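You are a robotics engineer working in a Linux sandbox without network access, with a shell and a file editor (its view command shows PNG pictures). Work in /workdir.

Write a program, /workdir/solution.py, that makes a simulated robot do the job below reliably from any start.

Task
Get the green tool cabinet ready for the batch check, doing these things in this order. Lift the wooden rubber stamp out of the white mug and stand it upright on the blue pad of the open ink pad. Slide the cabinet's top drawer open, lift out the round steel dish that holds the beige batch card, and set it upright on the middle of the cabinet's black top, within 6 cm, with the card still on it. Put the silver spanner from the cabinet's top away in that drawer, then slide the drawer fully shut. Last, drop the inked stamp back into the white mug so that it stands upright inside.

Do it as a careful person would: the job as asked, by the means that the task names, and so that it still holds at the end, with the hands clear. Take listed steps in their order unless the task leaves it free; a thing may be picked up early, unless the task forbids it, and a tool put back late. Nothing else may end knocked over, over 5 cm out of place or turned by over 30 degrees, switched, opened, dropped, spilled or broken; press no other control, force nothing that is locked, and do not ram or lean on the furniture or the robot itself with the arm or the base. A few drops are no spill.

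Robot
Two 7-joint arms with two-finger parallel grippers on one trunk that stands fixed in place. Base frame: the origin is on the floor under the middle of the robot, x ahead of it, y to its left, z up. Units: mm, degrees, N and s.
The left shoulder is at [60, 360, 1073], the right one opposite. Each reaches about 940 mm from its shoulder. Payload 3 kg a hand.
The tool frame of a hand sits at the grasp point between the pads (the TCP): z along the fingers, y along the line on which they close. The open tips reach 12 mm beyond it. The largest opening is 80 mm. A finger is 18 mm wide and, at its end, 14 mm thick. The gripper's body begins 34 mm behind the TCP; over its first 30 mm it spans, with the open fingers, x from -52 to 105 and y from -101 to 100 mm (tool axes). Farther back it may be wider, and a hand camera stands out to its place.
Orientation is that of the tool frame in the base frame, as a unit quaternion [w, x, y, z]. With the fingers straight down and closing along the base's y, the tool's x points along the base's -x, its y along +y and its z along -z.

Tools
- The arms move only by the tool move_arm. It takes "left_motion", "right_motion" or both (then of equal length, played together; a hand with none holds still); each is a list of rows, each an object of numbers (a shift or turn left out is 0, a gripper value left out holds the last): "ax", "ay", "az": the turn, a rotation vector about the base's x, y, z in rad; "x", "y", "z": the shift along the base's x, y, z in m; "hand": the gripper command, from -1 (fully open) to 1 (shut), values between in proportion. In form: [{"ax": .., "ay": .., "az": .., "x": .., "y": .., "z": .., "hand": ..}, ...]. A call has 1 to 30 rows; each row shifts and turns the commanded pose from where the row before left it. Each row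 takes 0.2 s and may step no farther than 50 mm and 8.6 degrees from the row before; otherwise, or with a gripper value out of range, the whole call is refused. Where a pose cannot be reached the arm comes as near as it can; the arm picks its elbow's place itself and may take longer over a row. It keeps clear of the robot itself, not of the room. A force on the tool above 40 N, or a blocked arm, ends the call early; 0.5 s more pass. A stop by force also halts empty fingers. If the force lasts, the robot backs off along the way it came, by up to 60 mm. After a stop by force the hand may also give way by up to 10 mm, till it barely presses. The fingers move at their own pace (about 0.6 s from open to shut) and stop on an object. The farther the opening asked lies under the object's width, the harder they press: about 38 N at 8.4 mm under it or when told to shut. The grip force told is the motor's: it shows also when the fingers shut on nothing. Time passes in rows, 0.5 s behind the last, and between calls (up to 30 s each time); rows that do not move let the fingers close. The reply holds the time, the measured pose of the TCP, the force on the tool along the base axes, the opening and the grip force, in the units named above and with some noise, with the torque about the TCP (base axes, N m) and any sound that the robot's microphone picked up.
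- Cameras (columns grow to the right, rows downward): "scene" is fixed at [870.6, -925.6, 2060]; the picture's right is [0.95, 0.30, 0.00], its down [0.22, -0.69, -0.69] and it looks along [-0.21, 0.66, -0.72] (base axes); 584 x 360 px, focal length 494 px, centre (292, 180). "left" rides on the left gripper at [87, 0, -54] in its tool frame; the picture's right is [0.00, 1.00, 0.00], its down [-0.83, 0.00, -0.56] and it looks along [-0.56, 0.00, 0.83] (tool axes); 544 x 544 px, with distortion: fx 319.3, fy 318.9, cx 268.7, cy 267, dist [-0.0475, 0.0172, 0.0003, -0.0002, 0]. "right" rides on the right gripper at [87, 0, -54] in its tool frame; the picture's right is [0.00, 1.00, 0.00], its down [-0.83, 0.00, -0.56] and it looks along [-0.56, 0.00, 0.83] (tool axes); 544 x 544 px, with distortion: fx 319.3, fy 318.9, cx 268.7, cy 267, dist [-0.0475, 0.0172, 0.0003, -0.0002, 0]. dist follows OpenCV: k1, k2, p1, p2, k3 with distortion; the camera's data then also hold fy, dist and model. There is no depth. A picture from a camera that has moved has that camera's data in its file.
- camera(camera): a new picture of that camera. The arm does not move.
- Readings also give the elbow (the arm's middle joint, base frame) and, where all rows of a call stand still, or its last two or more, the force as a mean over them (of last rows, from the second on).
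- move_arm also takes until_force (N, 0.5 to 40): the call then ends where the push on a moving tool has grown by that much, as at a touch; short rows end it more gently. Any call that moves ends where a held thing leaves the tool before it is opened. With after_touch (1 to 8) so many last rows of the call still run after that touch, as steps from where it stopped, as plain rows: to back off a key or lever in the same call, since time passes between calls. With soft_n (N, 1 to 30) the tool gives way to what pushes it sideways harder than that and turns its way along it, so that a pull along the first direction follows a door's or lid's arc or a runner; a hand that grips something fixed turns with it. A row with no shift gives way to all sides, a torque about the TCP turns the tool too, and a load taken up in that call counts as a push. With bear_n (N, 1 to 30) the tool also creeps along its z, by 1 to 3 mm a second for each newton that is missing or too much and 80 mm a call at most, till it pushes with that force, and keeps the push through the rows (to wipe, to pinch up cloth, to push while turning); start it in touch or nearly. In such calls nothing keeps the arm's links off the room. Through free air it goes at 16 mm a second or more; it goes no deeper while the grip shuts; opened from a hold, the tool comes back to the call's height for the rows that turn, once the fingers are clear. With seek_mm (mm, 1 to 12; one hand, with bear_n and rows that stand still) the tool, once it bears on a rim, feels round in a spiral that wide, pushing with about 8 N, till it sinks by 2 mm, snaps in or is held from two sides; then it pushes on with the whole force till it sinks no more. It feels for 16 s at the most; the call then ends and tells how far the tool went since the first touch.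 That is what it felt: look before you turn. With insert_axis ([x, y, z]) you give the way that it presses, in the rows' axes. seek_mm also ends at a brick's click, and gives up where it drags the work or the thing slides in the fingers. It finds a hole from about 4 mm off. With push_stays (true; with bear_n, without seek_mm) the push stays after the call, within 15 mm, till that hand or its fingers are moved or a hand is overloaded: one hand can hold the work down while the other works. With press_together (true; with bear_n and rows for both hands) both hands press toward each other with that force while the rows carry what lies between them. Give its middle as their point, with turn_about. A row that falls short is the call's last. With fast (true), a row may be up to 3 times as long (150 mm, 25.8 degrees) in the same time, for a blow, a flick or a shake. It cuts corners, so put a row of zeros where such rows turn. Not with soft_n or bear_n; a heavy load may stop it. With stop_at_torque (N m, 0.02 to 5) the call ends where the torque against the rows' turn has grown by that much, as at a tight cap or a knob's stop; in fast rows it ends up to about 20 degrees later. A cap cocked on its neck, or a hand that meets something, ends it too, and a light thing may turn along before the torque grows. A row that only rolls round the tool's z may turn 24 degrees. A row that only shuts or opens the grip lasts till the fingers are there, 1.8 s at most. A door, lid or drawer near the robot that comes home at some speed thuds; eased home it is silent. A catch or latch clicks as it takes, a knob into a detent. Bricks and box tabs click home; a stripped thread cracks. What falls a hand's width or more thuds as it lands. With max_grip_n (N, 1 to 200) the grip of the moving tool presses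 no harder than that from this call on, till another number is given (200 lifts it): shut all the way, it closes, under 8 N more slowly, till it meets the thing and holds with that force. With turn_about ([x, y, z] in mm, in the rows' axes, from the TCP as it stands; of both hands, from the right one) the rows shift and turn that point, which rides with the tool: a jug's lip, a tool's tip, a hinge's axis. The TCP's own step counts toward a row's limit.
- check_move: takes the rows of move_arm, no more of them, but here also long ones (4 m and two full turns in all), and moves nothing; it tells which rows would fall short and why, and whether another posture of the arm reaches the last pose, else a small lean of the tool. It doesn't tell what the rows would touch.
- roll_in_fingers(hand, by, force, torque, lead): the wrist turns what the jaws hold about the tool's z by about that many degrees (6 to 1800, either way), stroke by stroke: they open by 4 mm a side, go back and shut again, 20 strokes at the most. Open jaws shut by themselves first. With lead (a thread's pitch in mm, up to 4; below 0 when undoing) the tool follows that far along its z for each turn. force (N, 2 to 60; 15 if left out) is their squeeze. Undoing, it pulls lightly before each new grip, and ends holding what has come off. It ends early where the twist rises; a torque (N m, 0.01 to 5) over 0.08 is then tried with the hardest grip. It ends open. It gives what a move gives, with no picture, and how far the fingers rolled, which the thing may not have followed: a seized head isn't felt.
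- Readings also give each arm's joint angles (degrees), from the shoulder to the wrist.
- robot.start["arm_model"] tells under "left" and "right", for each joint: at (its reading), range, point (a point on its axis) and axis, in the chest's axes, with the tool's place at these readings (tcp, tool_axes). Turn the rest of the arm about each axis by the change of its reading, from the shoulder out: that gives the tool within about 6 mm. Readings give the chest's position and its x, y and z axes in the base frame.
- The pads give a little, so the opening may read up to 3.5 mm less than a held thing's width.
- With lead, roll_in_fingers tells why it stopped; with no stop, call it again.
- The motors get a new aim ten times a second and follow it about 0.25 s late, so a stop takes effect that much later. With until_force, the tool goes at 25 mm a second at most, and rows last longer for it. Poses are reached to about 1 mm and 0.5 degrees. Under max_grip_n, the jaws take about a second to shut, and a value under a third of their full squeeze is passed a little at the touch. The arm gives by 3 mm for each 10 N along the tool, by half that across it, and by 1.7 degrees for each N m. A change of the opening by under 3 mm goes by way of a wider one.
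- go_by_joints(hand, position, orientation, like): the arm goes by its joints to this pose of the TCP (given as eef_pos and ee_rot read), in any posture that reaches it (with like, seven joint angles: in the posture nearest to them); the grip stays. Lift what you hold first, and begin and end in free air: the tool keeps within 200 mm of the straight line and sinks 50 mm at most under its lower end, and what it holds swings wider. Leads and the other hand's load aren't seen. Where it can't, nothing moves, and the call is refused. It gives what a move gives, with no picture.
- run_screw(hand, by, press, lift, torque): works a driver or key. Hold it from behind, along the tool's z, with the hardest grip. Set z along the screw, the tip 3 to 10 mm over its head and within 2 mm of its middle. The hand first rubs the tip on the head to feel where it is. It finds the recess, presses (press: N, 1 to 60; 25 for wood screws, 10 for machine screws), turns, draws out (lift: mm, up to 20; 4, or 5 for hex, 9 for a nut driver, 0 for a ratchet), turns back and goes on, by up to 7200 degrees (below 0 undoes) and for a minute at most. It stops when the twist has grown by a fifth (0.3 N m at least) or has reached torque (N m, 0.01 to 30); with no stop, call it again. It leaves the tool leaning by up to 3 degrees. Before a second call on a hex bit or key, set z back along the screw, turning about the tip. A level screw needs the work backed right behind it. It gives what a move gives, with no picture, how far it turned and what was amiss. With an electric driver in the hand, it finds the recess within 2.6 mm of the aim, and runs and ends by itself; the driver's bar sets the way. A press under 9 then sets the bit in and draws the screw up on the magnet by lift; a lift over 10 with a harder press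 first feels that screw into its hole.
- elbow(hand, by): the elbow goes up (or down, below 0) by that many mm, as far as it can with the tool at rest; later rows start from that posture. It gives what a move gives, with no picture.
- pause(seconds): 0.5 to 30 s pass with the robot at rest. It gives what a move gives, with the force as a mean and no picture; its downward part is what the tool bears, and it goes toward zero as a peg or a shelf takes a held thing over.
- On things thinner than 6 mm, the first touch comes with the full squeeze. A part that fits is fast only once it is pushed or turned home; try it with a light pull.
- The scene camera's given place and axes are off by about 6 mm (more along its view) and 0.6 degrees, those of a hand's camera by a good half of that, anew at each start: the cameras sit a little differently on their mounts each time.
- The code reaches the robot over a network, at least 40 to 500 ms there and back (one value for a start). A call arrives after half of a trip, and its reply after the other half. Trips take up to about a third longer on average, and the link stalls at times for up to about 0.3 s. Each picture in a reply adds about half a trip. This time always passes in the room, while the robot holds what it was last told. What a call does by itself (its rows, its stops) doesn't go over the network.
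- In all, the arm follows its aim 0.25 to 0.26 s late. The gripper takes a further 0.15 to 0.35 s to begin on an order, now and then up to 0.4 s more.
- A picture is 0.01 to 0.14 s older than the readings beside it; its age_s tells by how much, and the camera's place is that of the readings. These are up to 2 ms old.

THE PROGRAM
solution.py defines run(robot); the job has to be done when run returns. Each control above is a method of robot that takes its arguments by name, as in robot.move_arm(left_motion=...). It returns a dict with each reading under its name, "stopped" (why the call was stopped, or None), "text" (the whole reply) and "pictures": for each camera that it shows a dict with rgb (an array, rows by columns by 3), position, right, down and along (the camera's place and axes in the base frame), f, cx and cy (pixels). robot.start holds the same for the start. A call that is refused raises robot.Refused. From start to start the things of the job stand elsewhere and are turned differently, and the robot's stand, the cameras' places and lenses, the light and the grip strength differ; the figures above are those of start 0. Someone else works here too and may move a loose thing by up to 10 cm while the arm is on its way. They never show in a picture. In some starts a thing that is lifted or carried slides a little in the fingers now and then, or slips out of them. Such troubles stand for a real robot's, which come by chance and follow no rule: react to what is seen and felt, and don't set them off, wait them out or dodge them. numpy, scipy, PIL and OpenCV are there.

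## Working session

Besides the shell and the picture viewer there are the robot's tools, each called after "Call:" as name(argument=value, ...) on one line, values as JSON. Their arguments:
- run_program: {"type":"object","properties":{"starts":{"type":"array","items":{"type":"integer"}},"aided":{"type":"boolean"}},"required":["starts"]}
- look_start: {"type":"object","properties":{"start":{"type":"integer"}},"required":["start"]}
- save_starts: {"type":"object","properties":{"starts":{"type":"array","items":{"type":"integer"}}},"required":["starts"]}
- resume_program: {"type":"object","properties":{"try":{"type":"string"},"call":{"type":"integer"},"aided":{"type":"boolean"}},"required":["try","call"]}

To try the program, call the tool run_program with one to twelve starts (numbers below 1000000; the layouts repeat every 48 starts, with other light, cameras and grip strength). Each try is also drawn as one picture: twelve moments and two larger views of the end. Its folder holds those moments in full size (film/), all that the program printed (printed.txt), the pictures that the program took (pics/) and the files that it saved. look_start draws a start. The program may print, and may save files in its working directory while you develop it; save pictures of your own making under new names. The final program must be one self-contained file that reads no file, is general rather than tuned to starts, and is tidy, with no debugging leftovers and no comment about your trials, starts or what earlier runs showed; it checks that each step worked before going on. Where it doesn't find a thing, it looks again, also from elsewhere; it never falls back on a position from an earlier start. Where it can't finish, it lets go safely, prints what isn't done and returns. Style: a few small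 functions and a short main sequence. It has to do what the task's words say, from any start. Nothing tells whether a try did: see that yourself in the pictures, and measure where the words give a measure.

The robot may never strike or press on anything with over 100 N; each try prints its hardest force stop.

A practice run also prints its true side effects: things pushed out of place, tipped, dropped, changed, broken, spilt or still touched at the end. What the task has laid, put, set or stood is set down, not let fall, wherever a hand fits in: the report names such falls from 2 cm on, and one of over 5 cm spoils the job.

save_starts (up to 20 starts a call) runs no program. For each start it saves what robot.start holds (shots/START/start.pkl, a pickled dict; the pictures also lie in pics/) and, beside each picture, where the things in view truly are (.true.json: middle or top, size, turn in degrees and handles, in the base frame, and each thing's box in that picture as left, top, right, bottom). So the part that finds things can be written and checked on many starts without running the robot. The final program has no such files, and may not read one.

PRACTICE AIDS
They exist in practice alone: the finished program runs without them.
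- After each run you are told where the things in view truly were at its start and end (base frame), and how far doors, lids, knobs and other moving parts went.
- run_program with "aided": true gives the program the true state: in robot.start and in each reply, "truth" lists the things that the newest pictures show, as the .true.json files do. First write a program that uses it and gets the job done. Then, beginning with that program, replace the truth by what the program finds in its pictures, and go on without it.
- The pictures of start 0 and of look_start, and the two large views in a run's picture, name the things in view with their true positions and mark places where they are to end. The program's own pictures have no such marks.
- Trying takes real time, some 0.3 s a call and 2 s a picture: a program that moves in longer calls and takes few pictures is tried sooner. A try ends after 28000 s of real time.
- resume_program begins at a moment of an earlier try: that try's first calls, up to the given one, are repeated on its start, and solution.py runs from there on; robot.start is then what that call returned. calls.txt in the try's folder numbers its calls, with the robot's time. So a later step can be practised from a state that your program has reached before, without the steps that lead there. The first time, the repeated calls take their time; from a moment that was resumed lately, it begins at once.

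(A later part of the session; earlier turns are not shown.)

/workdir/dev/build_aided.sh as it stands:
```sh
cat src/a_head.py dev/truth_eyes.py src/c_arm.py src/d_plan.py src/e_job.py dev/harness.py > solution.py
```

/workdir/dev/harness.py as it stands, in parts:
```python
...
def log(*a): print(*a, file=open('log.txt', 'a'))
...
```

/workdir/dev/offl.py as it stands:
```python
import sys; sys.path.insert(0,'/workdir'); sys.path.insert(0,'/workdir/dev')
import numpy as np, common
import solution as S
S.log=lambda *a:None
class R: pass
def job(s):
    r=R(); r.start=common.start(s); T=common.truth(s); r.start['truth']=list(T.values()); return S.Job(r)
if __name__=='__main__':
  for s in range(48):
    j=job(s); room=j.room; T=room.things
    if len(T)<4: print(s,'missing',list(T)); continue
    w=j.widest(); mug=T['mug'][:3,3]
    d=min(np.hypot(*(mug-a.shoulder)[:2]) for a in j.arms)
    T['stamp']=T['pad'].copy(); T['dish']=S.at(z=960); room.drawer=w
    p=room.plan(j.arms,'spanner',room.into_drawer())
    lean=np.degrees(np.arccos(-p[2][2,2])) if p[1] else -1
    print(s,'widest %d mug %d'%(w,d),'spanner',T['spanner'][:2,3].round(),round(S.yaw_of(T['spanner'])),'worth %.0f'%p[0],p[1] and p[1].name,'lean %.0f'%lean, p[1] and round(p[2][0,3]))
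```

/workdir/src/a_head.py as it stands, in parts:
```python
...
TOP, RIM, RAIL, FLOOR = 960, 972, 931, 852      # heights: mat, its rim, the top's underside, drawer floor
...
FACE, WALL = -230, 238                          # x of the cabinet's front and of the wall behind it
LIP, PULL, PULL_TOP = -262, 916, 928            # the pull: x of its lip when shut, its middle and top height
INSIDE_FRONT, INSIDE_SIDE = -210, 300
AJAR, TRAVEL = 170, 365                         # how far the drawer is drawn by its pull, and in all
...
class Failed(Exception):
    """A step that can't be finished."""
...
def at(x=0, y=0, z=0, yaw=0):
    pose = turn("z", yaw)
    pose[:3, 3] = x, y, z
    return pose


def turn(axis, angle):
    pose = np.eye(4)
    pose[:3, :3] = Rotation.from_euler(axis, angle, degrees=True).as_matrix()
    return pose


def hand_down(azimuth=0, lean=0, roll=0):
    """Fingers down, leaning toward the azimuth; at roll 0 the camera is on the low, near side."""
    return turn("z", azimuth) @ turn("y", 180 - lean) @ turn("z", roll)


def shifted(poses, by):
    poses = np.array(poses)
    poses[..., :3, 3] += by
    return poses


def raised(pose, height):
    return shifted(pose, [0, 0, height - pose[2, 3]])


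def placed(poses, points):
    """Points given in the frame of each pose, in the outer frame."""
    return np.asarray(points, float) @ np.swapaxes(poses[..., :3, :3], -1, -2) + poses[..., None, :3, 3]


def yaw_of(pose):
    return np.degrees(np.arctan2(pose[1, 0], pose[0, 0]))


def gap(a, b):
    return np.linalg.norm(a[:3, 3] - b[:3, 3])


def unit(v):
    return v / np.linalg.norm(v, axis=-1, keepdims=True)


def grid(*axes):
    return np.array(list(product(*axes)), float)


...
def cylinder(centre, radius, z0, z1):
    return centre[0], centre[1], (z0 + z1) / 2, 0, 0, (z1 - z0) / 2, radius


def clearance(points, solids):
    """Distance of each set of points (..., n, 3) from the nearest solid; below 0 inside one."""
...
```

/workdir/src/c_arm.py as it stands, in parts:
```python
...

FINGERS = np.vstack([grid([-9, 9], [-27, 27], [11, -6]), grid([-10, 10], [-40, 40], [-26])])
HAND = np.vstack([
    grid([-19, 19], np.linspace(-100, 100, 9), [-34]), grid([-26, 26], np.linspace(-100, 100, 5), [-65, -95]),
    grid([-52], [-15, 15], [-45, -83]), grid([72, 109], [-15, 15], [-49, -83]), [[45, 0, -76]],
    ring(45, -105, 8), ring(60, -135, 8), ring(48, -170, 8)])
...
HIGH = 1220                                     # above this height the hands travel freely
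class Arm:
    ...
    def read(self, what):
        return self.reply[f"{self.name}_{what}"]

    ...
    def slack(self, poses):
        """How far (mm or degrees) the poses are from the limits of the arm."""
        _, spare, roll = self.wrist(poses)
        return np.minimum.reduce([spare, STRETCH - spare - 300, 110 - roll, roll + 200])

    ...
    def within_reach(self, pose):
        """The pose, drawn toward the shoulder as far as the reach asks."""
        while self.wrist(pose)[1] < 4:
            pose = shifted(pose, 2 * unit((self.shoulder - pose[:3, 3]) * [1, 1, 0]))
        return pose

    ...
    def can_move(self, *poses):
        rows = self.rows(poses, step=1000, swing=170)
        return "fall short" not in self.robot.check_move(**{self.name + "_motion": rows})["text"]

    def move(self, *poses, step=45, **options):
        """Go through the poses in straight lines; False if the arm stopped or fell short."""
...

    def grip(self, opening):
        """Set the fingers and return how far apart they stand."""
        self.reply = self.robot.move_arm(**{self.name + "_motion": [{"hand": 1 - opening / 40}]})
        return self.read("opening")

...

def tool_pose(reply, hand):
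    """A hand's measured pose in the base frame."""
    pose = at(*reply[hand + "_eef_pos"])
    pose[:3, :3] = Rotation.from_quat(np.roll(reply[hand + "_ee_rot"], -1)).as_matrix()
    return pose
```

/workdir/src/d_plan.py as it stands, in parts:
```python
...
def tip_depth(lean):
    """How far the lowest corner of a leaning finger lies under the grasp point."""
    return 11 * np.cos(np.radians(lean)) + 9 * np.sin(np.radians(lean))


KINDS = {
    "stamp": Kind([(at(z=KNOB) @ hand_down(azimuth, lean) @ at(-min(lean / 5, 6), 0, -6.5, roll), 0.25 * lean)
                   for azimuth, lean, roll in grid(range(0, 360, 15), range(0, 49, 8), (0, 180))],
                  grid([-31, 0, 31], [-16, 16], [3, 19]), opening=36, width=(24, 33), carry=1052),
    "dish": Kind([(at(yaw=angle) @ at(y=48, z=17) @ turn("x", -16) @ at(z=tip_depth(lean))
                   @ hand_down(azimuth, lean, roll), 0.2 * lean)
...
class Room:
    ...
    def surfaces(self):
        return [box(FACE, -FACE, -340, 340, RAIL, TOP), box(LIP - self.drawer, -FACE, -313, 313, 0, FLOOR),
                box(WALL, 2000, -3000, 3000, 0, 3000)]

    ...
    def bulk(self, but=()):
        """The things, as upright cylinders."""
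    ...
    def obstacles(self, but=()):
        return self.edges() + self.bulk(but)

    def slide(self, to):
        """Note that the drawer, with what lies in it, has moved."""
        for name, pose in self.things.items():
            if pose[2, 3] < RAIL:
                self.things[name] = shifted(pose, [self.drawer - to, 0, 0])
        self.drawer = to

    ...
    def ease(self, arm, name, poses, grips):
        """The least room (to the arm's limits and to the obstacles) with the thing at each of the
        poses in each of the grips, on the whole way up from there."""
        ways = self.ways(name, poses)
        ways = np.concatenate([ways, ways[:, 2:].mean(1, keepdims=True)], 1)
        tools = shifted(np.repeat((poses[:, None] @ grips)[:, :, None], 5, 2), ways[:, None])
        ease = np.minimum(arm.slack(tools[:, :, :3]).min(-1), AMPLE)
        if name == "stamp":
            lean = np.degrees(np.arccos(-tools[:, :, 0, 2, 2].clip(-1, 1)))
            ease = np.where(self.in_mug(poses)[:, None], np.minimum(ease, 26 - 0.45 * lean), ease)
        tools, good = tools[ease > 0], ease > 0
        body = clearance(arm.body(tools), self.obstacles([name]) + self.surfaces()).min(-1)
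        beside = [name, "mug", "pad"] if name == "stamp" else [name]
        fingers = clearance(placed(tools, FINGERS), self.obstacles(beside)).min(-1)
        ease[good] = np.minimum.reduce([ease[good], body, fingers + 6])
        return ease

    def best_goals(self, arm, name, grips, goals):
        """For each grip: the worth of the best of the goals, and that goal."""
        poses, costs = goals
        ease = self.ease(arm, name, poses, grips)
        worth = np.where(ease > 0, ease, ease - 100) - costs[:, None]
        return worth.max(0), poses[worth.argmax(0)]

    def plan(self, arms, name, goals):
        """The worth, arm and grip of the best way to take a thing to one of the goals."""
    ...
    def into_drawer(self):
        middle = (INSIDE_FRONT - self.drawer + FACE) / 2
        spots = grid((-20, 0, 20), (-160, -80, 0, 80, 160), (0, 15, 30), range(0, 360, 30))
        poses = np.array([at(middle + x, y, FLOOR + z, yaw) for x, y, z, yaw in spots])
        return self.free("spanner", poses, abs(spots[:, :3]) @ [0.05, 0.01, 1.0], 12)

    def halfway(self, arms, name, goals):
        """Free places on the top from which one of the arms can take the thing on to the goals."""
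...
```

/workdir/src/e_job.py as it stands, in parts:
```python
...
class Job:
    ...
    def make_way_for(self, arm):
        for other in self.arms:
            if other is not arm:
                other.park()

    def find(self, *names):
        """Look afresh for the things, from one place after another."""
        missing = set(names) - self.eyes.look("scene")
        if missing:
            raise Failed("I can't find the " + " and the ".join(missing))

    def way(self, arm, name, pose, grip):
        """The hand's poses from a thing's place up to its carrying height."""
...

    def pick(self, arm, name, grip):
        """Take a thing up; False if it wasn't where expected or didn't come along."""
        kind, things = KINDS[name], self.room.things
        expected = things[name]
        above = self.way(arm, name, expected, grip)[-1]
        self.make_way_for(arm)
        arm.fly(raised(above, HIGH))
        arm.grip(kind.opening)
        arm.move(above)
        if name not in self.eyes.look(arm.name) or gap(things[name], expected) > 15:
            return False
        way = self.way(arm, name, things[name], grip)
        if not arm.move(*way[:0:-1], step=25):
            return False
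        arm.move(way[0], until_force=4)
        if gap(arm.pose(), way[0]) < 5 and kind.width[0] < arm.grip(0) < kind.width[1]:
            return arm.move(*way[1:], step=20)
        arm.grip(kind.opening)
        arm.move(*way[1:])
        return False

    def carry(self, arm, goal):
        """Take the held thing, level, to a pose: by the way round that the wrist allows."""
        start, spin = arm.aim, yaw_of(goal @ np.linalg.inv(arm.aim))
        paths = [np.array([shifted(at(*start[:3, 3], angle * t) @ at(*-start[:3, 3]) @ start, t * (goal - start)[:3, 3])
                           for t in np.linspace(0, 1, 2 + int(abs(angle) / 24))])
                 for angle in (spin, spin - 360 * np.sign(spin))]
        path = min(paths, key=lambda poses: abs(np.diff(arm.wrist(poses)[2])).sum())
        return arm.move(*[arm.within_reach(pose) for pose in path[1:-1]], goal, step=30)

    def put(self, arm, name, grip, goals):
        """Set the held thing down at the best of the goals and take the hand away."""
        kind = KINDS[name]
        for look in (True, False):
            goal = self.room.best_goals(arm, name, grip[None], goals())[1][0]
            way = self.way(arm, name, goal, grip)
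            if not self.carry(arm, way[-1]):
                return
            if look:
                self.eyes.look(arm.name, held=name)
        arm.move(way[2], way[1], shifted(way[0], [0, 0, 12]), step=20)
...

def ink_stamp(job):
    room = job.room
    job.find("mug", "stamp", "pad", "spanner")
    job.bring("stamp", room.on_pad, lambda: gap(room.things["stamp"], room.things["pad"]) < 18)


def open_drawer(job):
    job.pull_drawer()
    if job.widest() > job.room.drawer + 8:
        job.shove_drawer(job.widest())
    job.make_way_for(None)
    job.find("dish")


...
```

View /tmp/a.png

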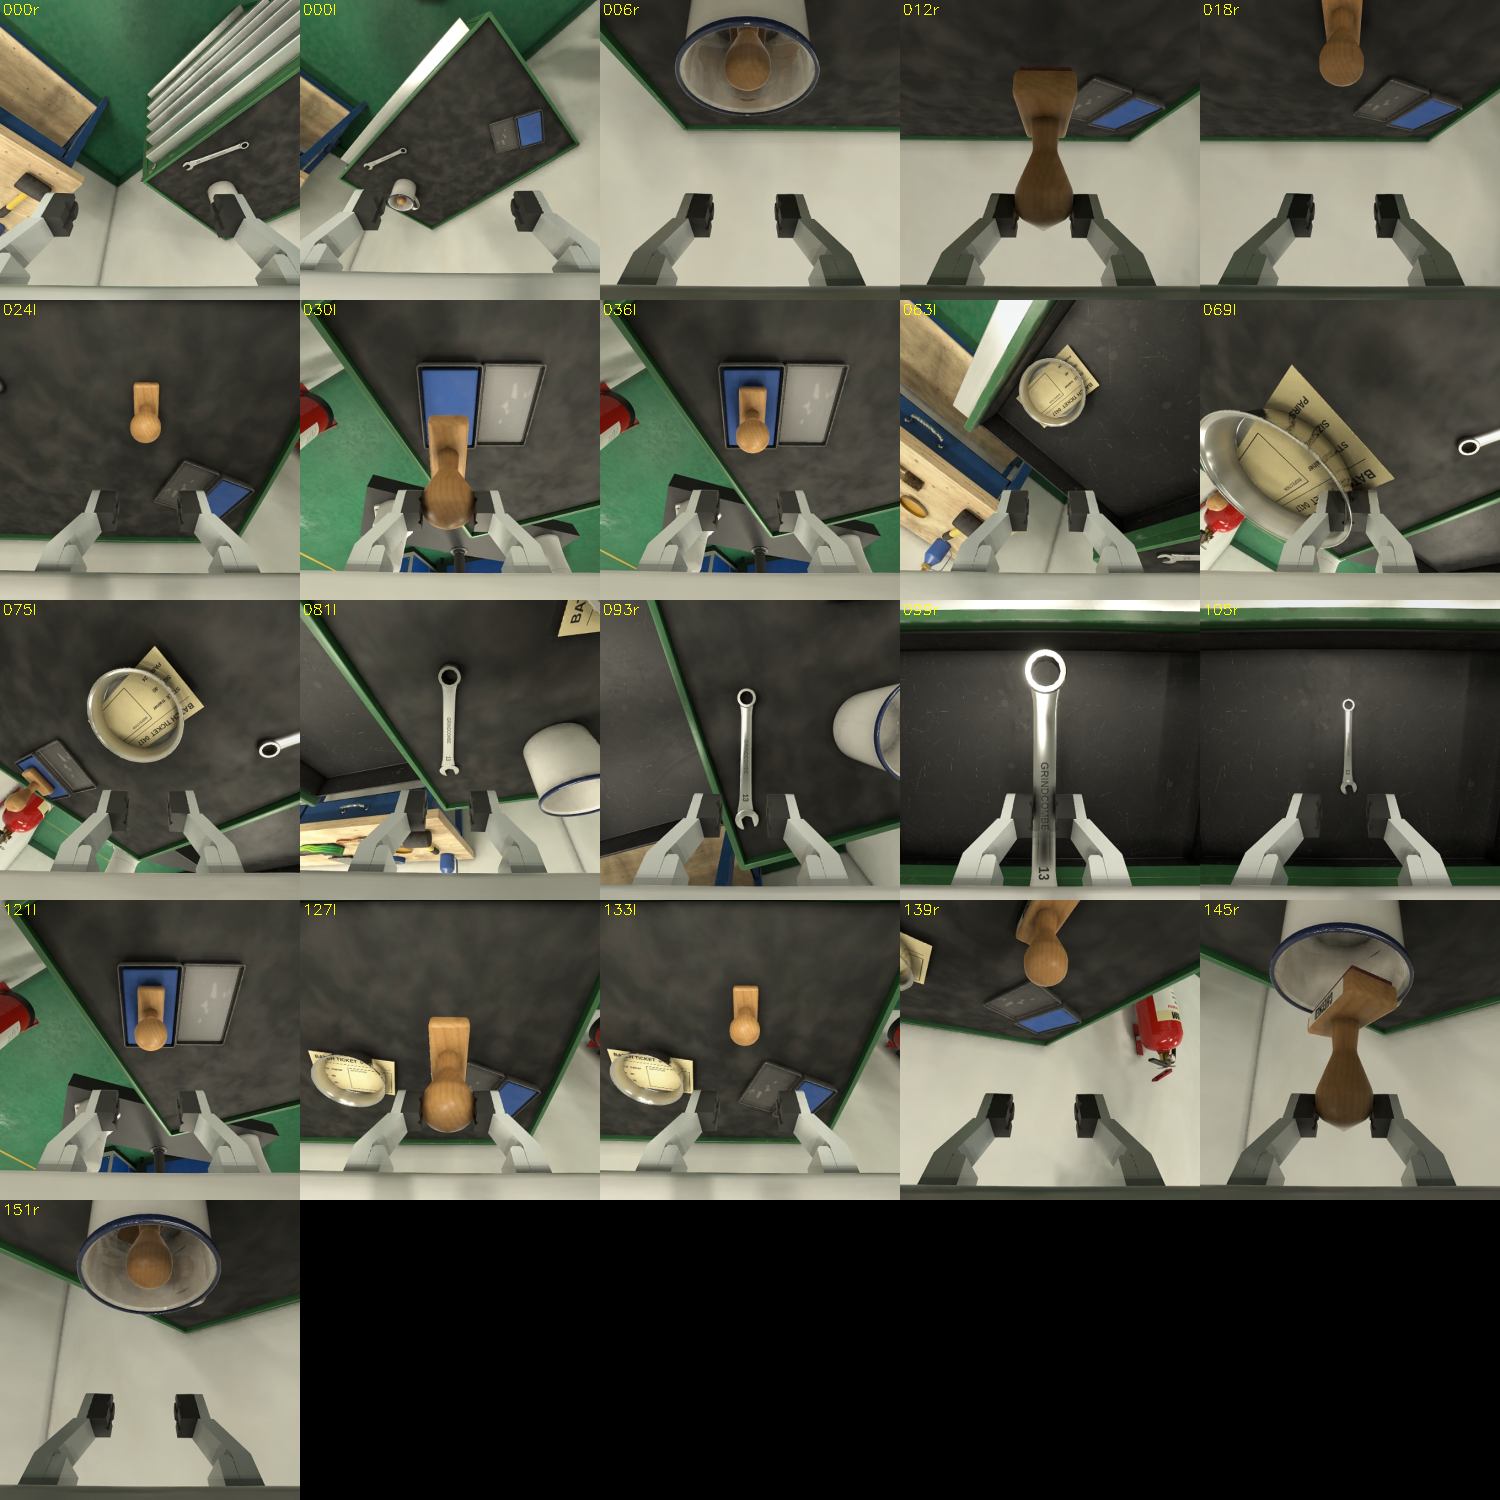

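```bash
cd /workdir; python - <<'E'
p='src/c_arm.py'; s=open(p).read()
s=s.replace('FINGERS = np.vstack([grid([-9, 9], [-27, 27], [11, -6]),','FINGERS = np.vstack([grid([-9, 9], [-27, -20, -13, 13, 20, 27], [11, -6]),')
old=s[s.index('    def grip(self, opening):'):s.index('def tool_pose(')]
new='''    def ease_to(self, pose, force):
        """Go the last bit slowly, making up for the arm's own error; returns the way left at a touch."""
        near, self.aim = self.aim, self.pose()
        self.move(near, pose, step=6, until_force=force)
        return gap(self.pose(), pose)

    def grip(self, opening):
        """Set the fingers; returns the width of what they hold."""
        for _ in range(3):
            self.reply = self.robot.move_arm(**{self.name + "_motion": [{"hand": 1 - opening / 40}]})
            if not self.reply["stopped"]:
                break
            self.aim = self.pose()
            self.move(shifted(self.aim, [0, 0, 1]))
        return self.holds()

    def holds(self):
        return self.read("opening") if self.read("finger_force") > 8 else 0

    def in_the_open(self, pose):
        """The pose, kept well off the wall and within reach."""
        return self.within_reach(shifted(pose, [min(WALL - 160 - pose[0, 3], 0), 0, 0]))

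    def rise(self):
        if self.aim[2, 3] < HIGH - 1:
            self.move(self.in_the_open(raised(self.aim, HIGH)))

    def fly(self, pose):
        """Take the empty hand to a high pose, and the arm to its plain elbow-up posture."""
        self.rise()
        pose = self.in_the_open(pose)
        wrist, _, roll = self.wrist(pose)
        out = self.cabinet[:3, :3] @ (wrist - self.shoulder)
        goal = self.cabinet @ pose
        try:
            self.reply = self.robot.go_by_joints(
                hand=self.name, position=goal[:3, 3].tolist(),
                orientation=np.roll(Rotation.from_matrix(goal[:3, :3]).as_quat(), 1).tolist(),
                like=[float(-self.side * np.degrees(np.arctan2(out[1], out[0]))), 20, 0, 80, 0, 80, float(roll)])
        except self.robot.Refused:
            return self.can_move(pose) and self.move(pose)
        self.aim, self.parked = self.pose() if self.reply["stopped"] else pose, False
        return not self.reply["stopped"]

    def park(self):
        if not self.parked:
            azimuth = 25 * self.side - yaw_of(self.cabinet)
            self.parked = self.fly(at(*self.shoulder[:2], 1350, azimuth) @ at(480) @ hand_down())


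'''
s=s.replace(old,new); open(p,'w').write(s)

p='src/d_plan.py'; s=open(p).read()
s=s.replace('body, fingers + 6])','body, 2 * fingers + 3])')
s=s.replace('''        spots = grid((-20, 0, 20), (-160, -80, 0, 80, 160), (0, 15, 30), range(0, 360, 30))
        poses = np.array([at(middle + x, y, FLOOR + z, yaw) for x, y, z, yaw in spots])
        return self.free("spanner", poses, abs(spots[:, :3]) @ [0.05, 0.01, 1.0], 12)
''','''        spots = grid((-45, 0), (-160, -80, 0, 80, 160), (0, 15, 40), range(0, 360, 30))
        poses = np.array([at(middle + x, y, FLOOR + z, yaw) for x, y, z, yaw in spots])
        clear = placed(poses, KINDS["spanner"].outline)[..., 0].max(1) < FACE - 10
        return self.free("spanner", poses[clear], abs(spots[clear, :3]) @ [0.05, 0.01, 0.7], 12)

    def nudges(self, name):
        """Ways to slide a cramped thing with shut fingers: where they come down, and how far they go."""
        pose = self.things[name]
        if name == "dish" and RAIL > pose[2, 3] and pose[0, 3] > FACE - 55:
            yield ([at(pose[0, 3] - 30, pose[1, 3], FLOOR + 19 + tip_depth(lean)) @ hand_down(0, lean, roll)
                    for lean, roll in grid((0, 15, 30, 45), (0, 180))], np.array([FACE - 72 - pose[0, 3], 0, 0]))
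        if name == "spanner":
            for side in sorted((pose @ turn("z", 90), pose @ turn("z", -90)), key=lambda side: -clearance(
                    placed(shifted(pose, 45 * side[:3, 0]), KINDS[name].outline), self.obstacles([name])))[:1]:
                yield ([side @ at(x, 0, 2 + tip_depth(abs(lean))) @ hand_down(0, lean, roll)
                        for x, lean in ((-10, 45), (-7, -45), (-22, 0)) for roll in (0, 180)], 50 * side[:3, 0])
''')
open(p,'w').write(s)

p='src/e_job.py'; s=open(p).read()
old=s[s.index('    def pick(self, arm, name, grip):'):s.index('def ink_stamp(job):')]
new='''    def pick(self, arm, name, grip):
        """Take a thing up; False if it wasn't where expected or didn't come along."""
        kind, things = KINDS[name], self.room.things
        expected = things[name]
        above = self.way(arm, name, expected, grip)[-1]
        view = arm.within_reach(shifted(above, -90 * above[:3, 2] * [1, 1, 0]))
        self.make_way_for(arm)
        if not arm.fly(raised(view, HIGH)):
            return False
        arm.grip(kind.opening)
        arm.move(view)
        if name not in self.eyes.look(arm.name) or gap(things[name], expected) > 15:
            return False
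        way = self.way(arm, name, things[name], grip)
        if arm.move(*way[:0:-1], step=25) and arm.ease_to(way[0], 4) < 4.5 and kind.width[0] < arm.grip(0) < kind.width[1]:
            if arm.move(*way[1:], step=20) and arm.holds() > kind.width[0]:
                return True
        arm.grip(kind.opening)
        arm.move(way[-1])
        return False

    def carry(self, arm, goal):
        """Take the held thing, level, to a pose: by the way round that the wrist allows."""
        start, spin = arm.aim, yaw_of(goal @ np.linalg.inv(arm.aim))
        paths = [np.array([shifted(at(*start[:3, 3], angle * t) @ at(*-start[:3, 3]) @ start, t * (goal - start)[:3, 3])
                           for t in np.linspace(0, 1, 2 + int(abs(angle) / 24))])
                 for angle in (spin, spin - 360 * np.sign(spin))]
        path = min(paths, key=lambda poses: abs(np.diff(arm.wrist(poses)[2])).sum())
        return arm.move(*[arm.in_the_open(pose) for pose in path[1:-1]], goal, step=30)

    def put(self, arm, name, grip, goals):
        """Set the held thing down at the best of the goals and take the hand away."""
        kind = KINDS[name]
        for look in (True, False):
            goal = self.room.best_goals(arm, name, grip[None], goals())[1][0]
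            way = self.way(arm, name, goal, grip)
            if not self.carry(arm, way[-1]):
                return False
            if look:
                self.eyes.look(arm.name, held=name)
        if not arm.move(way[2], way[1], shifted(way[0], [0, 0, 14]), step=20):
            return False
        arm.ease_to(shifted(way[0], [0, 0, -8]), 3)
        self.room.things[name] = arm.pose() @ np.linalg.inv(grip)
        arm.grip(kind.opening)
        arm.move(*way[1:], step=25)
        return name in self.eyes.look(arm.name)

    def bring(self, name, goals, done):
        """Move a thing to one of the goals; if need be, first slide it clear or set it down halfway."""
        relayed = nudged = False
        for _ in range(8):
            if done():
                return
            aims = goals
            worth, arm, grip = self.room.plan(self.arms, name, aims())
            log("plan", name, round(worth, 1), arm and arm.name)
            if worth < 10 and not nudged and not self.room.roomy(self.arms, name):
                nudged = True
                for starts, by in self.room.nudges(name):
                    self.shove(np.array(starts), by, self.room.obstacles([name]) + self.room.surfaces())
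                    self.find(name)
                continue
            if worth < 8 and not relayed:
                stops = self.room.halfway(self.arms, name, goals())
                detour = self.room.plan(self.arms, name, stops)
                if detour[0] > worth + 5:
                    (worth, arm, grip), aims = detour, lambda: stops
                    log("plan relay", name, round(worth, 1), arm and arm.name)
            if worth < -50:
                raise Failed(f"the {name} or its place is out of my reach")
            if self.pick(arm, name, grip) and self.put(arm, name, grip, aims):
                relayed = aims is not goals
            else:
                nudged = False
                self.find(name)
        raise Failed(f"the {name} didn't get there")

    def shove(self, starts, by, solids):
        """Set the shut fingers down at the easiest of the poses and slide them; returns how far they went."""
        tools, plans = np.array([shifted(starts, t * by) for t in (0, 0.5, 1)]), []
        for arm, other in (self.arms, self.arms[::-1]):
            body = arm.body(tools)
            free = np.minimum(clearance(body, solids + [cylinder(other.shoulder, 170, 0, 1500)]),
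                              clearance(placed(tools, HAND), [cylinder(arm.shoulder, 130, 0, 1500)]))
            ease = np.minimum(arm.slack(tools), 3 * free).min(0).clip(None, 60)
            ease = np.minimum(ease, 3 * clearance(placed(starts, FINGERS[:1] * 0), solids) + 30)
            ease -= abs(starts[:, 1, 3] - starts[:, 1, 3].mean()) / 20
            plans += [(worth, arm, start) for worth, start in zip(ease, starts) if worth > 0]
        way, length = unit(by), np.linalg.norm(by)
        for worth, arm, start in sorted(plans, key=lambda plan: -plan[0])[:5]:
            log("shove", worth, arm.name, start[:3, 3], start[:3, 2], by)
            self.make_way_for(arm)
            if not arm.fly(raised(start, HIGH)):
                continue
            arm.grip(0)
            if arm.move(shifted(start, [0, 0, 30]), step=25) and arm.ease_to(start, 4) < 6:
                _ = (arm.move(shifted(start, min(24, length / 2) * way), step=3)
                     and arm.move(shifted(start, max(length - 25, length / 2) * way), step=12)
                     and arm.move(shifted(start, by), step=2, until_force=12))
                went = (arm.pose() - start)[:3, 3] @ way
                arm.move(shifted(arm.aim, -8 * way), shifted(arm.aim, -8 * way + [0, 0, 130]), step=25)
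                return went
            arm.move(shifted(start, [0, 0, 130]))
        return 0

    def widest(self):
        """How far the drawer can come out before it meets the foot of an arm."""
        widest = TRAVEL
        for x, y, _ in (arm.shoulder for arm in self.arms):
            aside = max(abs(y) - 313, 0)
            if aside < 85:
                widest = min(widest, LIP - x - np.sqrt(85 ** 2 - aside ** 2))
        return widest

    def pull_ways(self, out):
        """Arms and poses for drawing the shut drawer out: level fingers that pinch the pull."""
        def strain(choice):
            arm, y, azimuth = choice
            wrists = [[LIP - x - 207, y - 3.5 * azimuth, PULL] - arm.shoulder for x in (0, out)]
            return max(abs(np.linalg.norm(wrists, axis=1) - 480)) + 5 * abs(azimuth)

        for arm, y, azimuth in sorted(product(self.arms, range(-250, 251, 50), (0, -15, 15)), key=strain)[:30]:
            roll = 90 if arm.shoulder[1] > y else -90
            way = [at(LIP + x, y, PULL + z) @ hand_down(azimuth, lean, roll) for x, z, lean in
                   [(-45, 200, 45), (-30, 0, 90), (3, 0, 90), (3 - out, 0, 90), (-25 - out, 0, 90), (-25 - out, 200, 45)]]
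            if arm.can_move(*way):
                log("pull", arm.name, y, azimuth)
                yield arm, way

    def pull_drawer(self, out):
        self.make_way_for(None)
        for arm, (above, before, start, end, behind, away) in self.pull_ways(out):
            arm.grip(50)
            if arm.move(above, before) and arm.ease_to(start, 5) < 6 and 20 < arm.grip(0) < 28:
                start = arm.pose()
                arm.move(end, step=18)
                self.room.slide(start[0, 3] - arm.pose()[0, 3])
            arm.grip(50)
            back = arm.aim[:3, 3] - end[:3, 3]
            arm.move(shifted(behind, back), shifted(away, back))
            log("drawer", self.room.drawer)
            if self.room.drawer > out - 15:
                return
            arm.park()
        raise Failed("the drawer doesn't come out")

    def shove_drawer(self, to):
        """Slide the drawer with shut fingers: behind its front to open it, on its pull to shut it."""
        room = self.room
        way, touch, lean = (-1, INSIDE_FRONT + 9, 0) if to > room.drawer else (1, LIP - 15, 22)
        for _ in range(3):
            starts = [at(touch - room.drawer - 15 * way, y, PULL + lean / 3 - 2) @ hand_down(0, lean, roll)
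                      for y, roll in grid(range(-240, 241, 40), (0, 180))]
            length = abs(to - room.drawer) + (15 if to else 25)
            went = self.shove(np.array(starts), np.array([way * length, 0, 0]), room.bulk() + room.surfaces()[:1])
            room.slide(room.drawer - way * max(went - 15, 0))
            log("drawer", room.drawer)
            if abs(room.drawer - to) < 8:
                return
        raise Failed("the drawer doesn't slide all the way")


'''
s=s.replace(old,new)
s=s.replace('    job.pull_drawer()\n','    job.pull_drawer(min(AJAR, job.widest()))\n')
s=s.replace('''            ease = np.minimum(ease, 3 * clearance(placed(starts, FINGERS[:1] * 0), solids) + 30)
''','''            ease = np.minimum(ease, 10 * clearance(starts[:, None, :3, 3], solids) - 30)
''')
s=s.replace('''        missing = set(names) - self.eyes.look("scene")
''','''        missing = set(names) - self.eyes.look("scene")
        if missing:
            self.make_way_for(None)
            missing -= self.eyes.look("scene")
''')
open(p,'w').write(s)
p='src/d_plan.py'; s=open(p).read()
s=s.replace('''    def best_goals(self''','''    def roomy(self, arms, name):
        return any(self.ease(arm, name, self.things[name][None], KINDS[name].grips).max() > 9 for arm in arms)

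    def best_goals(self''')
open(p,'w').write(s)
E
sh dev/build_aided.sh; python dev/offl.py | awk '$0~/worth (-|[0-9] |1[01] )/'; grep -o "left_finger_force.\{12\}" runs/011_start0/calls.txt | head -3; head -c 600 runs/011_start0/calls.txt
```

```text
8 widest 365 mug 694 spanner [-193.  -39.] 87 worth 0 left lean 0 24
12 widest 365 mug 765 spanner [-195.  -42.] -82 worth 2 left lean 0 48
18 widest 365 mug 704 spanner [-201.  -30.] 90 worth -inf None lean -1 None
23 widest 174 mug 610 spanner [-141.  152.] 101 worth -25 left lean 0 0
25 widest 365 mug 662 spanner [-202.  -70.] -83 worth -inf None lean -1 None
29 widest 174 mug 626 spanner [-171.  -81.] 70 worth -32 left lean 0 12
31 widest 365 mug 711 spanner [  0. 120.] -166 worth 10 left lean 0 36
37 widest 365 mug 658 spanner [-104.  -99.] -177 worth -15 right lean 25 48
41 widest 174 mug 660 spanner [-133.  -28.] 83 worth -27 left lean 0 0
1 0.2 s camera
2 7.9 s go_by_joints
3 10.6 s go_by_joints
4 12.7 s move_arm
5 14.0 s move_arm
6 14.3 s camera
7 16.4 s move_arm
8 18.1 s move_arm
9 19.6 s move_arm
10 21.8 s move_arm
11 25.7 s move_arm
12 26.1 s camera
13 27.2 s move_arm
14 29.2 s move_arm
15 30.8 s move_arm
16 33.3 s move_arm
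17 35.1 s move_arm
18 35.4 s camera
19 38.1 s move_arm
20 41.5 s go_by_joints
21 44.9 s go_by_joints
22 46.8 s move_arm
23 48.1 s move_arm
24 48.5 s camera
25 50.4 s move_arm
26 52.2 s move_arm
27 53.6 s move_arm
28 55.8 s move_arm
29 62.1 s move_arm
30 62.4 s camera
31 63.6 s move_arm
32 65.4 s move_arm
```

Call:
run_program(starts=[18,25,37,29,20,10,19,7,31,24], aided=true)

```text
start 18: the program ran to its end; ended at 268 s after 158 calls; force stops 0; side effects: none; picture: runs/012_start18/film.png
truly, at the start (base frame, mm): rubber stamp middle [747.0, -200.0, 1003.0], turned 0.0 degrees; ink pad top [817.0, 153.0, 974.0], turned -79.0 degrees; top tool cabinet drawer middle [769.0, 0.0, 872.0], slid to 0.0 (shut 0.0, open 375.0); tool cabinet top top [868.0, 0.0, 960.0], turned -90.0 degrees; spanner middle [667.0, -30.0, 964.0], turned 90.0 degrees; enamel mug middle [762.0, -200.0, 1000.0], turned 0.0 degrees
truly, at the end (base frame, mm): rubber stamp middle [747.0, -201.0, 1003.0], turned 0.0 degrees; ink pad top [817.0, 153.0, 974.0], turned -79.0 degrees; top tool cabinet drawer middle [769.0, 0.0, 872.0], slid to -0.0 (shut 0.0, open 375.0); steel parts dish middle [868.0, 1.0, 977.0], turned -156.0 degrees; tool cabinet top top [868.0, 0.0, 960.0], turned -90.0 degrees; enamel mug middle [762.0, -201.0, 1000.0], turned 0.0 degrees; rubber mallet middle [420.0, -778.0, 929.0], turned 85.0 degrees
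truly, parts that move: top tool cabinet drawer slides from 0 (shut) to 375 (open) mm: 0 at the start, 0 to 363.7 on the way, -0 at the end; second tool cabinet drawer slides from 0 (shut) to 375 (open) mm: 0 at the start, 0 to 0 on the way, 0 at the end; third tool cabinet drawer slides from 0 (shut) to 375 (open) mm: 0 at the start, 0 to 0 on the way, 0 at the end; fourth tool cabinet drawer slides from 0 (shut) to 375 (open) mm: 0 at the start, 0 to 0 on the way, 0 at the end

start 25: the program ran to its end; ended at 121 s after 93 calls; force stops 0; side effects: none; picture: runs/012_start25/film.png
truly, at the start (base frame, mm): rubber stamp middle [720.0, -300.0, 1003.0], turned 0.0 degrees; ink pad top [890.0, 102.0, 974.0], turned 73.0 degrees; top tool cabinet drawer middle [719.0, -100.0, 872.0], slid to 0.0 (shut 0.0, open 375.0); tool cabinet top top [818.0, -100.0, 960.0], turned -90.0 degrees; spanner middle [616.0, -170.0, 964.0], turned -83.0 degrees; enamel mug middle [735.0, -300.0, 1000.0], turned 0.0 degrees
truly, at the end (base frame, mm): rubber stamp middle [694.0, -145.0, 976.0], turned -18.0 degrees; ink pad top [890.0, 102.0, 974.0], turned 73.0 degrees; top tool cabinet drawer middle [719.0, -100.0, 872.0], slid to 0.0 (shut 0.0, open 375.0); tool cabinet top top [818.0, -100.0, 960.0], turned -90.0 degrees; spanner middle [616.0, -170.0, 964.0], turned -83.0 degrees; enamel mug middle [735.0, -300.0, 1000.0], turned 0.0 degrees; ink pad middle [855.0, 113.0, 968.0], turned 73.0 degrees; second tool cabinet drawer middle [719.0, -100.0, 779.0], slid to 0.0 (shut 0.0, open 375.0); third tool cabinet drawer middle [719.0, -100.0, 685.0], slid to 0.0 (shut 0.0, open 375.0)
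truly, parts that move: top tool cabinet drawer slides from 0 (shut) to 375 (open) mm: 0 at the start, 0 to 0 on the way, 0 at the end; second tool cabinet drawer slides from 0 (shut) to 375 (open) mm: 0 at the start, 0 to 0 on the way, 0 at the end; third tool cabinet drawer slides from 0 (shut) to 375 (open) mm: 0 at the start, 0 to 0 on the way, 0 at the end; fourth tool cabinet drawer slides from 0 (shut) to 375 (open) mm: 0 at the start, 0 to 0 on the way, 0 at the end
Stopped: the stamp didn't get there. Not done: stand the stamp on the ink pad; open the top drawer; set the dish on the middle of the top; put the spanner in the drawer; shut the drawer; put the stamp back in the mug

start 37: the program ran to its end; ended at 161 s after 88 calls; force stops 0; side effects: none; picture: runs/012_start37/film.png
truly, at the start (base frame, mm): rubber stamp middle [719.0, -350.0, 1003.0], turned 0.0 degrees; ink pad top [838.0, 129.0, 974.0], turned 175.0 degrees; top tool cabinet drawer middle [719.0, -150.0, 872.0], slid to 0.0 (shut 0.0, open 375.0); tool cabinet top top [818.0, -150.0, 960.0], turned -90.0 degrees; spanner middle [714.0, -249.0, 964.0], turned -177.0 degrees; enamel mug middle [734.0, -350.0, 1000.0], turned 0.0 degrees
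truly, at the end (base frame, mm): rubber stamp middle [838.0, 128.0, 1013.0], turned -5.0 degrees; ink pad top [839.0, 129.0, 974.0], turned 175.0 degrees; top tool cabinet drawer middle [355.0, -150.0, 872.0], slid to 363.7 (shut 0.0, open 375.0); steel parts dish middle [818.0, -147.0, 977.0], turned -176.0 degrees; tool cabinet top top [818.0, -150.0, 960.0], turned -90.0 degrees; spanner middle [714.0, -250.0, 964.0], turned -176.0 degrees; top tool cabinet drawer inside top [445.0, -150.0, 852.0], turned -90.0 degrees; enamel mug middle [734.0, -350.0, 1000.0], turned 0.0 degrees; batch card middle [818.0, -147.0, 974.0], turned -176.0 degrees; second tool cabinet drawer middle [719.0, -150.0, 779.0], slid to 0.0 (shut 0.0, open 375.0); third tool cabinet drawer middle [719.0, -150.0, 685.0], slid to 0.0 (shut 0.0, open 375.0); ink pad middle [835.0, 93.0, 968.0], turned 175.0 degrees
truly, parts that move: top tool cabinet drawer slides from 0 (shut) to 375 (open) mm: 0 at the start, 0 to 363.7 on the way, 363.7 at the end; second tool cabinet drawer slides from 0 (shut) to 375 (open) mm: 0 at the start, 0 to 0 on the way, 0 at the end; third tool cabinet drawer slides from 0 (shut) to 375 (open) mm: 0 at the start, 0 to 0 on the way, 0 at the end; fourth tool cabinet drawer slides from 0 (shut) to 375 (open) mm: 0 at the start, 0 to 0 on the way, 0 at the end
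Stopped: the spanner or its place is out of my reach. Not done: put the spanner in the drawer; shut the drawer; put the stamp back in the mug

start 29: the program ran to its end; ended at 49 s after 32 calls; force stops 0; side effects: none; picture: runs/012_start29/film.png
truly, at the start (base frame, mm): rubber stamp middle [686.0, 375.0, 1003.0], turned 45.0 degrees; ink pad top [624.0, 750.0, 974.0], turned 74.0 degrees; top tool cabinet drawer middle [544.0, 473.0, 872.0], slid to 0.0 (shut 0.0, open 375.0); tool cabinet top top [614.0, 543.0, 960.0], turned -45.0 degrees; spanner middle [550.0, 365.0, 964.0], turned 115.0 degrees; enamel mug middle [697.0, 385.0, 1000.0], turned 45.0 degrees
truly, at the end (base frame, mm): rubber stamp middle [623.0, 748.0, 1013.0], turned 75.0 degrees; ink pad top [624.0, 750.0, 974.0], turned 74.0 degrees; top tool cabinet drawer middle [424.0, 353.0, 872.0], slid to 169.7 (shut 0.0, open 375.0); steel parts dish middle [509.0, 342.0, 870.0], turned 152.0 degrees; tool cabinet top top [614.0, 543.0, 960.0], turned -45.0 degrees; spanner middle [550.0, 365.0, 964.0], turned 115.0 degrees; enamel mug middle [697.0, 385.0, 1000.0], turned 45.0 degrees; ink pad middle [589.0, 760.0, 968.0], turned 74.0 degrees
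truly, parts that move: top tool cabinet drawer slides from 0 (shut) to 375 (open) mm: 0 at the start, 0 to 169.7 on the way, 169.7 at the end; second tool cabinet drawer slides from 0 (shut) to 375 (open) mm: 0 at the start, 0 to 0 on the way, 0 at the end; third tool cabinet drawer slides from 0 (shut) to 375 (open) mm: 0 at the start, 0 to 0 on the way, 0 at the end; fourth tool cabinet drawer slides from 0 (shut) to 375 (open) mm: 0 at the start, 0 to 0 on the way, 0 at the end
Stopped: the dish or its place is out of my reach. Not done: set the dish on the middle of the top; put the spanner in the drawer; shut the drawer; put the stamp back in the mug

start 20: the program ran to its end; ended at 240 s after 141 calls; force stops 0; side effects: none; picture: runs/012_start20/film.png
truly, at the start (base frame, mm): rubber stamp middle [898.0, -50.0, 1003.0], turned 45.0 degrees; ink pad top [815.0, 305.0, 974.0], turned 101.0 degrees; top tool cabinet drawer middle [756.0, 49.0, 872.0], slid to 0.0 (shut 0.0, open 375.0); tool cabinet top top [826.0, 119.0, 960.0], turned -45.0 degrees; spanner middle [583.0, 160.0, 964.0], turned 121.0 degrees; enamel mug middle [909.0, -39.0, 1000.0], turned 45.0 degrees
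truly, at the end (base frame, mm): rubber stamp middle [895.0, -50.0, 1003.0], turned -30.0 degrees; ink pad top [815.0, 305.0, 974.0], turned 101.0 degrees; top tool cabinet drawer middle [756.0, 49.0, 872.0], slid to -0.0 (shut 0.0, open 375.0); steel parts dish middle [825.0, 120.0, 977.0], turned 65.0 degrees; tool cabinet top top [826.0, 119.0, 960.0], turned -45.0 degrees; enamel mug middle [907.0, -39.0, 1000.0], turned 46.0 degrees
truly, parts that move: top tool cabinet drawer slides from 0 (shut) to 375 (open) mm: 0 at the start, 0 to 363.9 on the way, -0 at the end; second tool cabinet drawer slides from 0 (shut) to 375 (open) mm: 0 at the start, 0 to 0 on the way, 0 at the end; third tool cabinet drawer slides from 0 (shut) to 375 (open) mm: 0 at the start, 0 to 0 on the way, 0 at the end; fourth tool cabinet drawer slides from 0 (shut) to 375 (open) mm: 0 at the start, 0 to 0 on the way, 0 at the end

start 10: the program ran to its end; ended at 334 s after 161 calls; force stops 0; side effects: dish was dropped, not set down; picture: runs/012_start10/film.png
truly, at the start (base frame, mm): rubber stamp middle [717.0, 414.0, 1003.0], turned 45.0 degrees; ink pad top [433.0, 681.0, 974.0], turned -144.0 degrees; top tool cabinet drawer middle [579.0, 509.0, 872.0], slid to 0.0 (shut 0.0, open 375.0); tool cabinet top top [649.0, 578.0, 960.0], turned -45.0 degrees; spanner middle [529.0, 438.0, 964.0], turned 134.0 degrees; enamel mug middle [728.0, 425.0, 1000.0], turned 45.0 degrees; ink pad middle [454.0, 652.0, 968.0], turned -144.0 degrees
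truly, at the end (base frame, mm): rubber stamp middle [717.0, 421.0, 1003.0], turned 44.0 degrees; ink pad top [433.0, 682.0, 974.0], turned -144.0 degrees; top tool cabinet drawer middle [579.0, 509.0, 872.0], slid to -0.0 (shut 0.0, open 375.0); steel parts dish middle [653.0, 579.0, 977.0], turned 46.0 degrees; tool cabinet top top [649.0, 578.0, 960.0], turned -45.0 degrees; enamel mug middle [729.0, 432.0, 1000.0], turned 44.0 degrees; ink pad middle [454.0, 652.0, 968.0], turned -144.0 degrees; batch card middle [652.0, 579.0, 974.0], turned 46.0 degrees; green sole unit middle [458.0, -670.0, 921.0], turned 135.0 degrees
truly, parts that move: top tool cabinet drawer slides from 0 (shut) to 375 (open) mm: 0 at the start, 0 to 224.7 on the way, -0 at the end; second tool cabinet drawer slides from 0 (shut) to 375 (open) mm: 0 at the start, 0 to 0 on the way, 0 at the end; third tool cabinet drawer slides from 0 (shut) to 375 (open) mm: 0 at the start, 0 to 0 on the way, 0 at the end; fourth tool cabinet drawer slides from 0 (shut) to 375 (open) mm: 0 at the start, 0 to 0 on the way, 0 at the end

start 19: the program ran to its end; ended at 240 s after 104 calls; force stops 0; side effects: none; picture: runs/012_start19/film.png
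truly, at the start (base frame, mm): rubber stamp middle [791.0, 340.0, 1003.0], turned 45.0 degrees; ink pad top [705.0, 738.0, 974.0], turned 117.0 degrees; top tool cabinet drawer middle [685.0, 402.0, 872.0], slid to 0.0 (shut 0.0, open 375.0); tool cabinet top top [755.0, 472.0, 960.0], turned -45.0 degrees; spanner middle [668.0, 527.0, 964.0], turned 41.0 degrees; enamel mug middle [802.0, 351.0, 1000.0], turned 45.0 degrees
truly, at the end (base frame, mm): rubber stamp middle [790.0, 339.0, 1003.0], turned 45.0 degrees; ink pad top [706.0, 738.0, 974.0], turned 117.0 degrees; top tool cabinet drawer middle [685.0, 402.0, 872.0], slid to -0.0 (shut 0.0, open 375.0); steel parts dish middle [754.0, 474.0, 977.0], turned 45.0 degrees; tool cabinet top top [755.0, 472.0, 960.0], turned -45.0 degrees; enamel mug middle [802.0, 350.0, 1000.0], turned 45.0 degrees
truly, parts that move: top tool cabinet drawer slides from 0 (shut) to 375 (open) mm: 0 at the start, 0 to 366.7 on the way, -0 at the end; second tool cabinet drawer slides from 0 (shut) to 375 (open) mm: 0 at the start, 0 to 0 on the way, 0 at the end; third tool cabinet drawer slides from 0 (shut) to 375 (open) mm: 0 at the start, 0 to 0 on the way, 0 at the end; fourth tool cabinet drawer slides from 0 (shut) to 375 (open) mm: 0 at the start, 0 to 0 on the way, 0 at the end

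start 7: the program ran to its end; ended at 238 s after 138 calls; force stops 0; side effects: none; picture: runs/012_start7/film.png
truly, at the start (base frame, mm): rubber stamp middle [850.0, -68.0, 1003.0], turned 0.0 degrees; ink pad top [880.0, 235.0, 974.0], turned -24.0 degrees; top tool cabinet drawer middle [819.0, 50.0, 872.0], slid to 0.0 (shut 0.0, open 375.0); tool cabinet top top [918.0, 50.0, 960.0], turned -90.0 degrees; spanner middle [748.0, 164.0, 964.0], turned 78.0 degrees; enamel mug middle [865.0, -68.0, 1000.0], turned 0.0 degrees
truly, at the end (base frame, mm): rubber stamp middle [849.0, -69.0, 1003.0], turned 15.0 degrees; ink pad top [880.0, 235.0, 974.0], turned -24.0 degrees; top tool cabinet drawer middle [819.0, 50.0, 872.0], slid to -0.0 (shut 0.0, open 375.0); steel parts dish middle [919.0, 54.0, 977.0], turned 21.0 degrees; tool cabinet top top [918.0, 50.0, 960.0], turned -90.0 degrees; enamel mug middle [865.0, -68.0, 1000.0], turned 0.0 degrees; rubber mallet middle [470.0, -728.0, 929.0], turned 85.0 degrees
truly, parts that move: top tool cabinet drawer slides from 0 (shut) to 375 (open) mm: 0 at the start, 0 to 363 on the way, -0 at the end; second tool cabinet drawer slides from 0 (shut) to 375 (open) mm: 0 at the start, 0 to 0 on the way, 0 at the end; third tool cabinet drawer slides from 0 (shut) to 375 (open) mm: 0 at the start, 0 to 0 on the way, 0 at the end; fourth tool cabinet drawer slides from 0 (shut) to 375 (open) mm: 0 at the start, 0 to 0 on the way, 0 at the end

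start 31: the program ran to its end; ended at 326 s after 174 calls; force stops 0; side effects: none; picture: runs/012_start31/film.png
truly, at the start (base frame, mm): rubber stamp middle [750.0, -184.0, 1003.0], turned 0.0 degrees; ink pad top [870.0, 233.0, 974.0], turned -177.0 degrees; top tool cabinet drawer middle [719.0, -50.0, 872.0], slid to 0.0 (shut 0.0, open 375.0); tool cabinet top top [818.0, -50.0, 960.0], turned -90.0 degrees; spanner middle [818.0, 70.0, 964.0], turned -166.0 degrees; enamel mug middle [765.0, -184.0, 1000.0], turned 0.0 degrees
truly, at the end (base frame, mm): rubber stamp middle [751.0, -184.0, 1003.0], turned -1.0 degrees; ink pad top [870.0, 233.0, 974.0], turned -177.0 degrees; top tool cabinet drawer middle [719.0, -50.0, 872.0], slid to -0.0 (shut 0.0, open 375.0); steel parts dish middle [817.0, -50.0, 977.0], turned -87.0 degrees; tool cabinet top top [818.0, -50.0, 960.0], turned -90.0 degrees; enamel mug middle [765.0, -184.0, 1000.0], turned 0.0 degrees
truly, parts that move: top tool cabinet drawer slides from 0 (shut) to 375 (open) mm: 0 at the start, 0 to 364.4 on the way, -0 at the end; second tool cabinet drawer slides from 0 (shut) to 375 (open) mm: 0 at the start, 0 to 0 on the way, 0 at the end; third tool cabinet drawer slides from 0 (shut) to 375 (open) mm: 0 at the start, 0 to 0 on the way, 0 at the end; fourth tool cabinet drawer slides from 0 (shut) to 375 (open) mm: 0 at the start, 0 to 0 on the way, 0 at the end

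start 24: the program ran to its end; ended at 120 s after 83 calls; force stops 0; side effects: none; picture: runs/012_start24/film.png
truly, at the start (base frame, mm): rubber stamp middle [875.0, -97.0, 1003.0], turned 45.0 degrees; ink pad top [692.0, 338.0, 974.0], turned 38.0 degrees; top tool cabinet drawer middle [685.0, 49.0, 872.0], slid to 0.0 (shut 0.0, open 375.0); tool cabinet top top [755.0, 119.0, 960.0], turned -45.0 degrees; spanner middle [581.0, 113.0, 964.0], turned 60.0 degrees; enamel mug middle [885.0, -86.0, 1000.0], turned 45.0 degrees; ink pad middle [670.0, 367.0, 968.0], turned 38.0 degrees
truly, at the end (base frame, mm): rubber stamp middle [797.0, 94.0, 982.0], turned -135.0 degrees; top tool cabinet drawer middle [685.0, 49.0, 872.0], slid to 0.0 (shut 0.0, open 375.0); tool cabinet top top [755.0, 119.0, 960.0], turned -45.0 degrees; spanner middle [581.0, 113.0, 964.0], turned 60.0 degrees; enamel mug middle [885.0, -86.0, 1000.0], turned 45.0 degrees; ink pad middle [670.0, 367.0, 968.0], turned 38.0 degrees; second tool cabinet drawer middle [685.0, 49.0, 779.0], slid to 0.0 (shut 0.0, open 375.0); third tool cabinet drawer middle [685.0, 49.0, 685.0], slid to 0.0 (shut 0.0, open 375.0)
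truly, parts that move: top tool cabinet drawer slides from 0 (shut) to 375 (open) mm: 0 at the start, 0 to 0 on the way, 0 at the end; second tool cabinet drawer slides from 0 (shut) to 375 (open) mm: 0 at the start, 0 to 0 on the way, 0 at the end; third tool cabinet drawer slides from 0 (shut) to 375 (open) mm: 0 at the start, 0 to 0 on the way, 0 at the end
Stopped: the stamp didn't get there. Not done: stand the stamp on the ink pad; open the top drawer; set the dish on the middle of the top; put the spanner in the drawer; shut the drawer; put the stamp back in the mug
```

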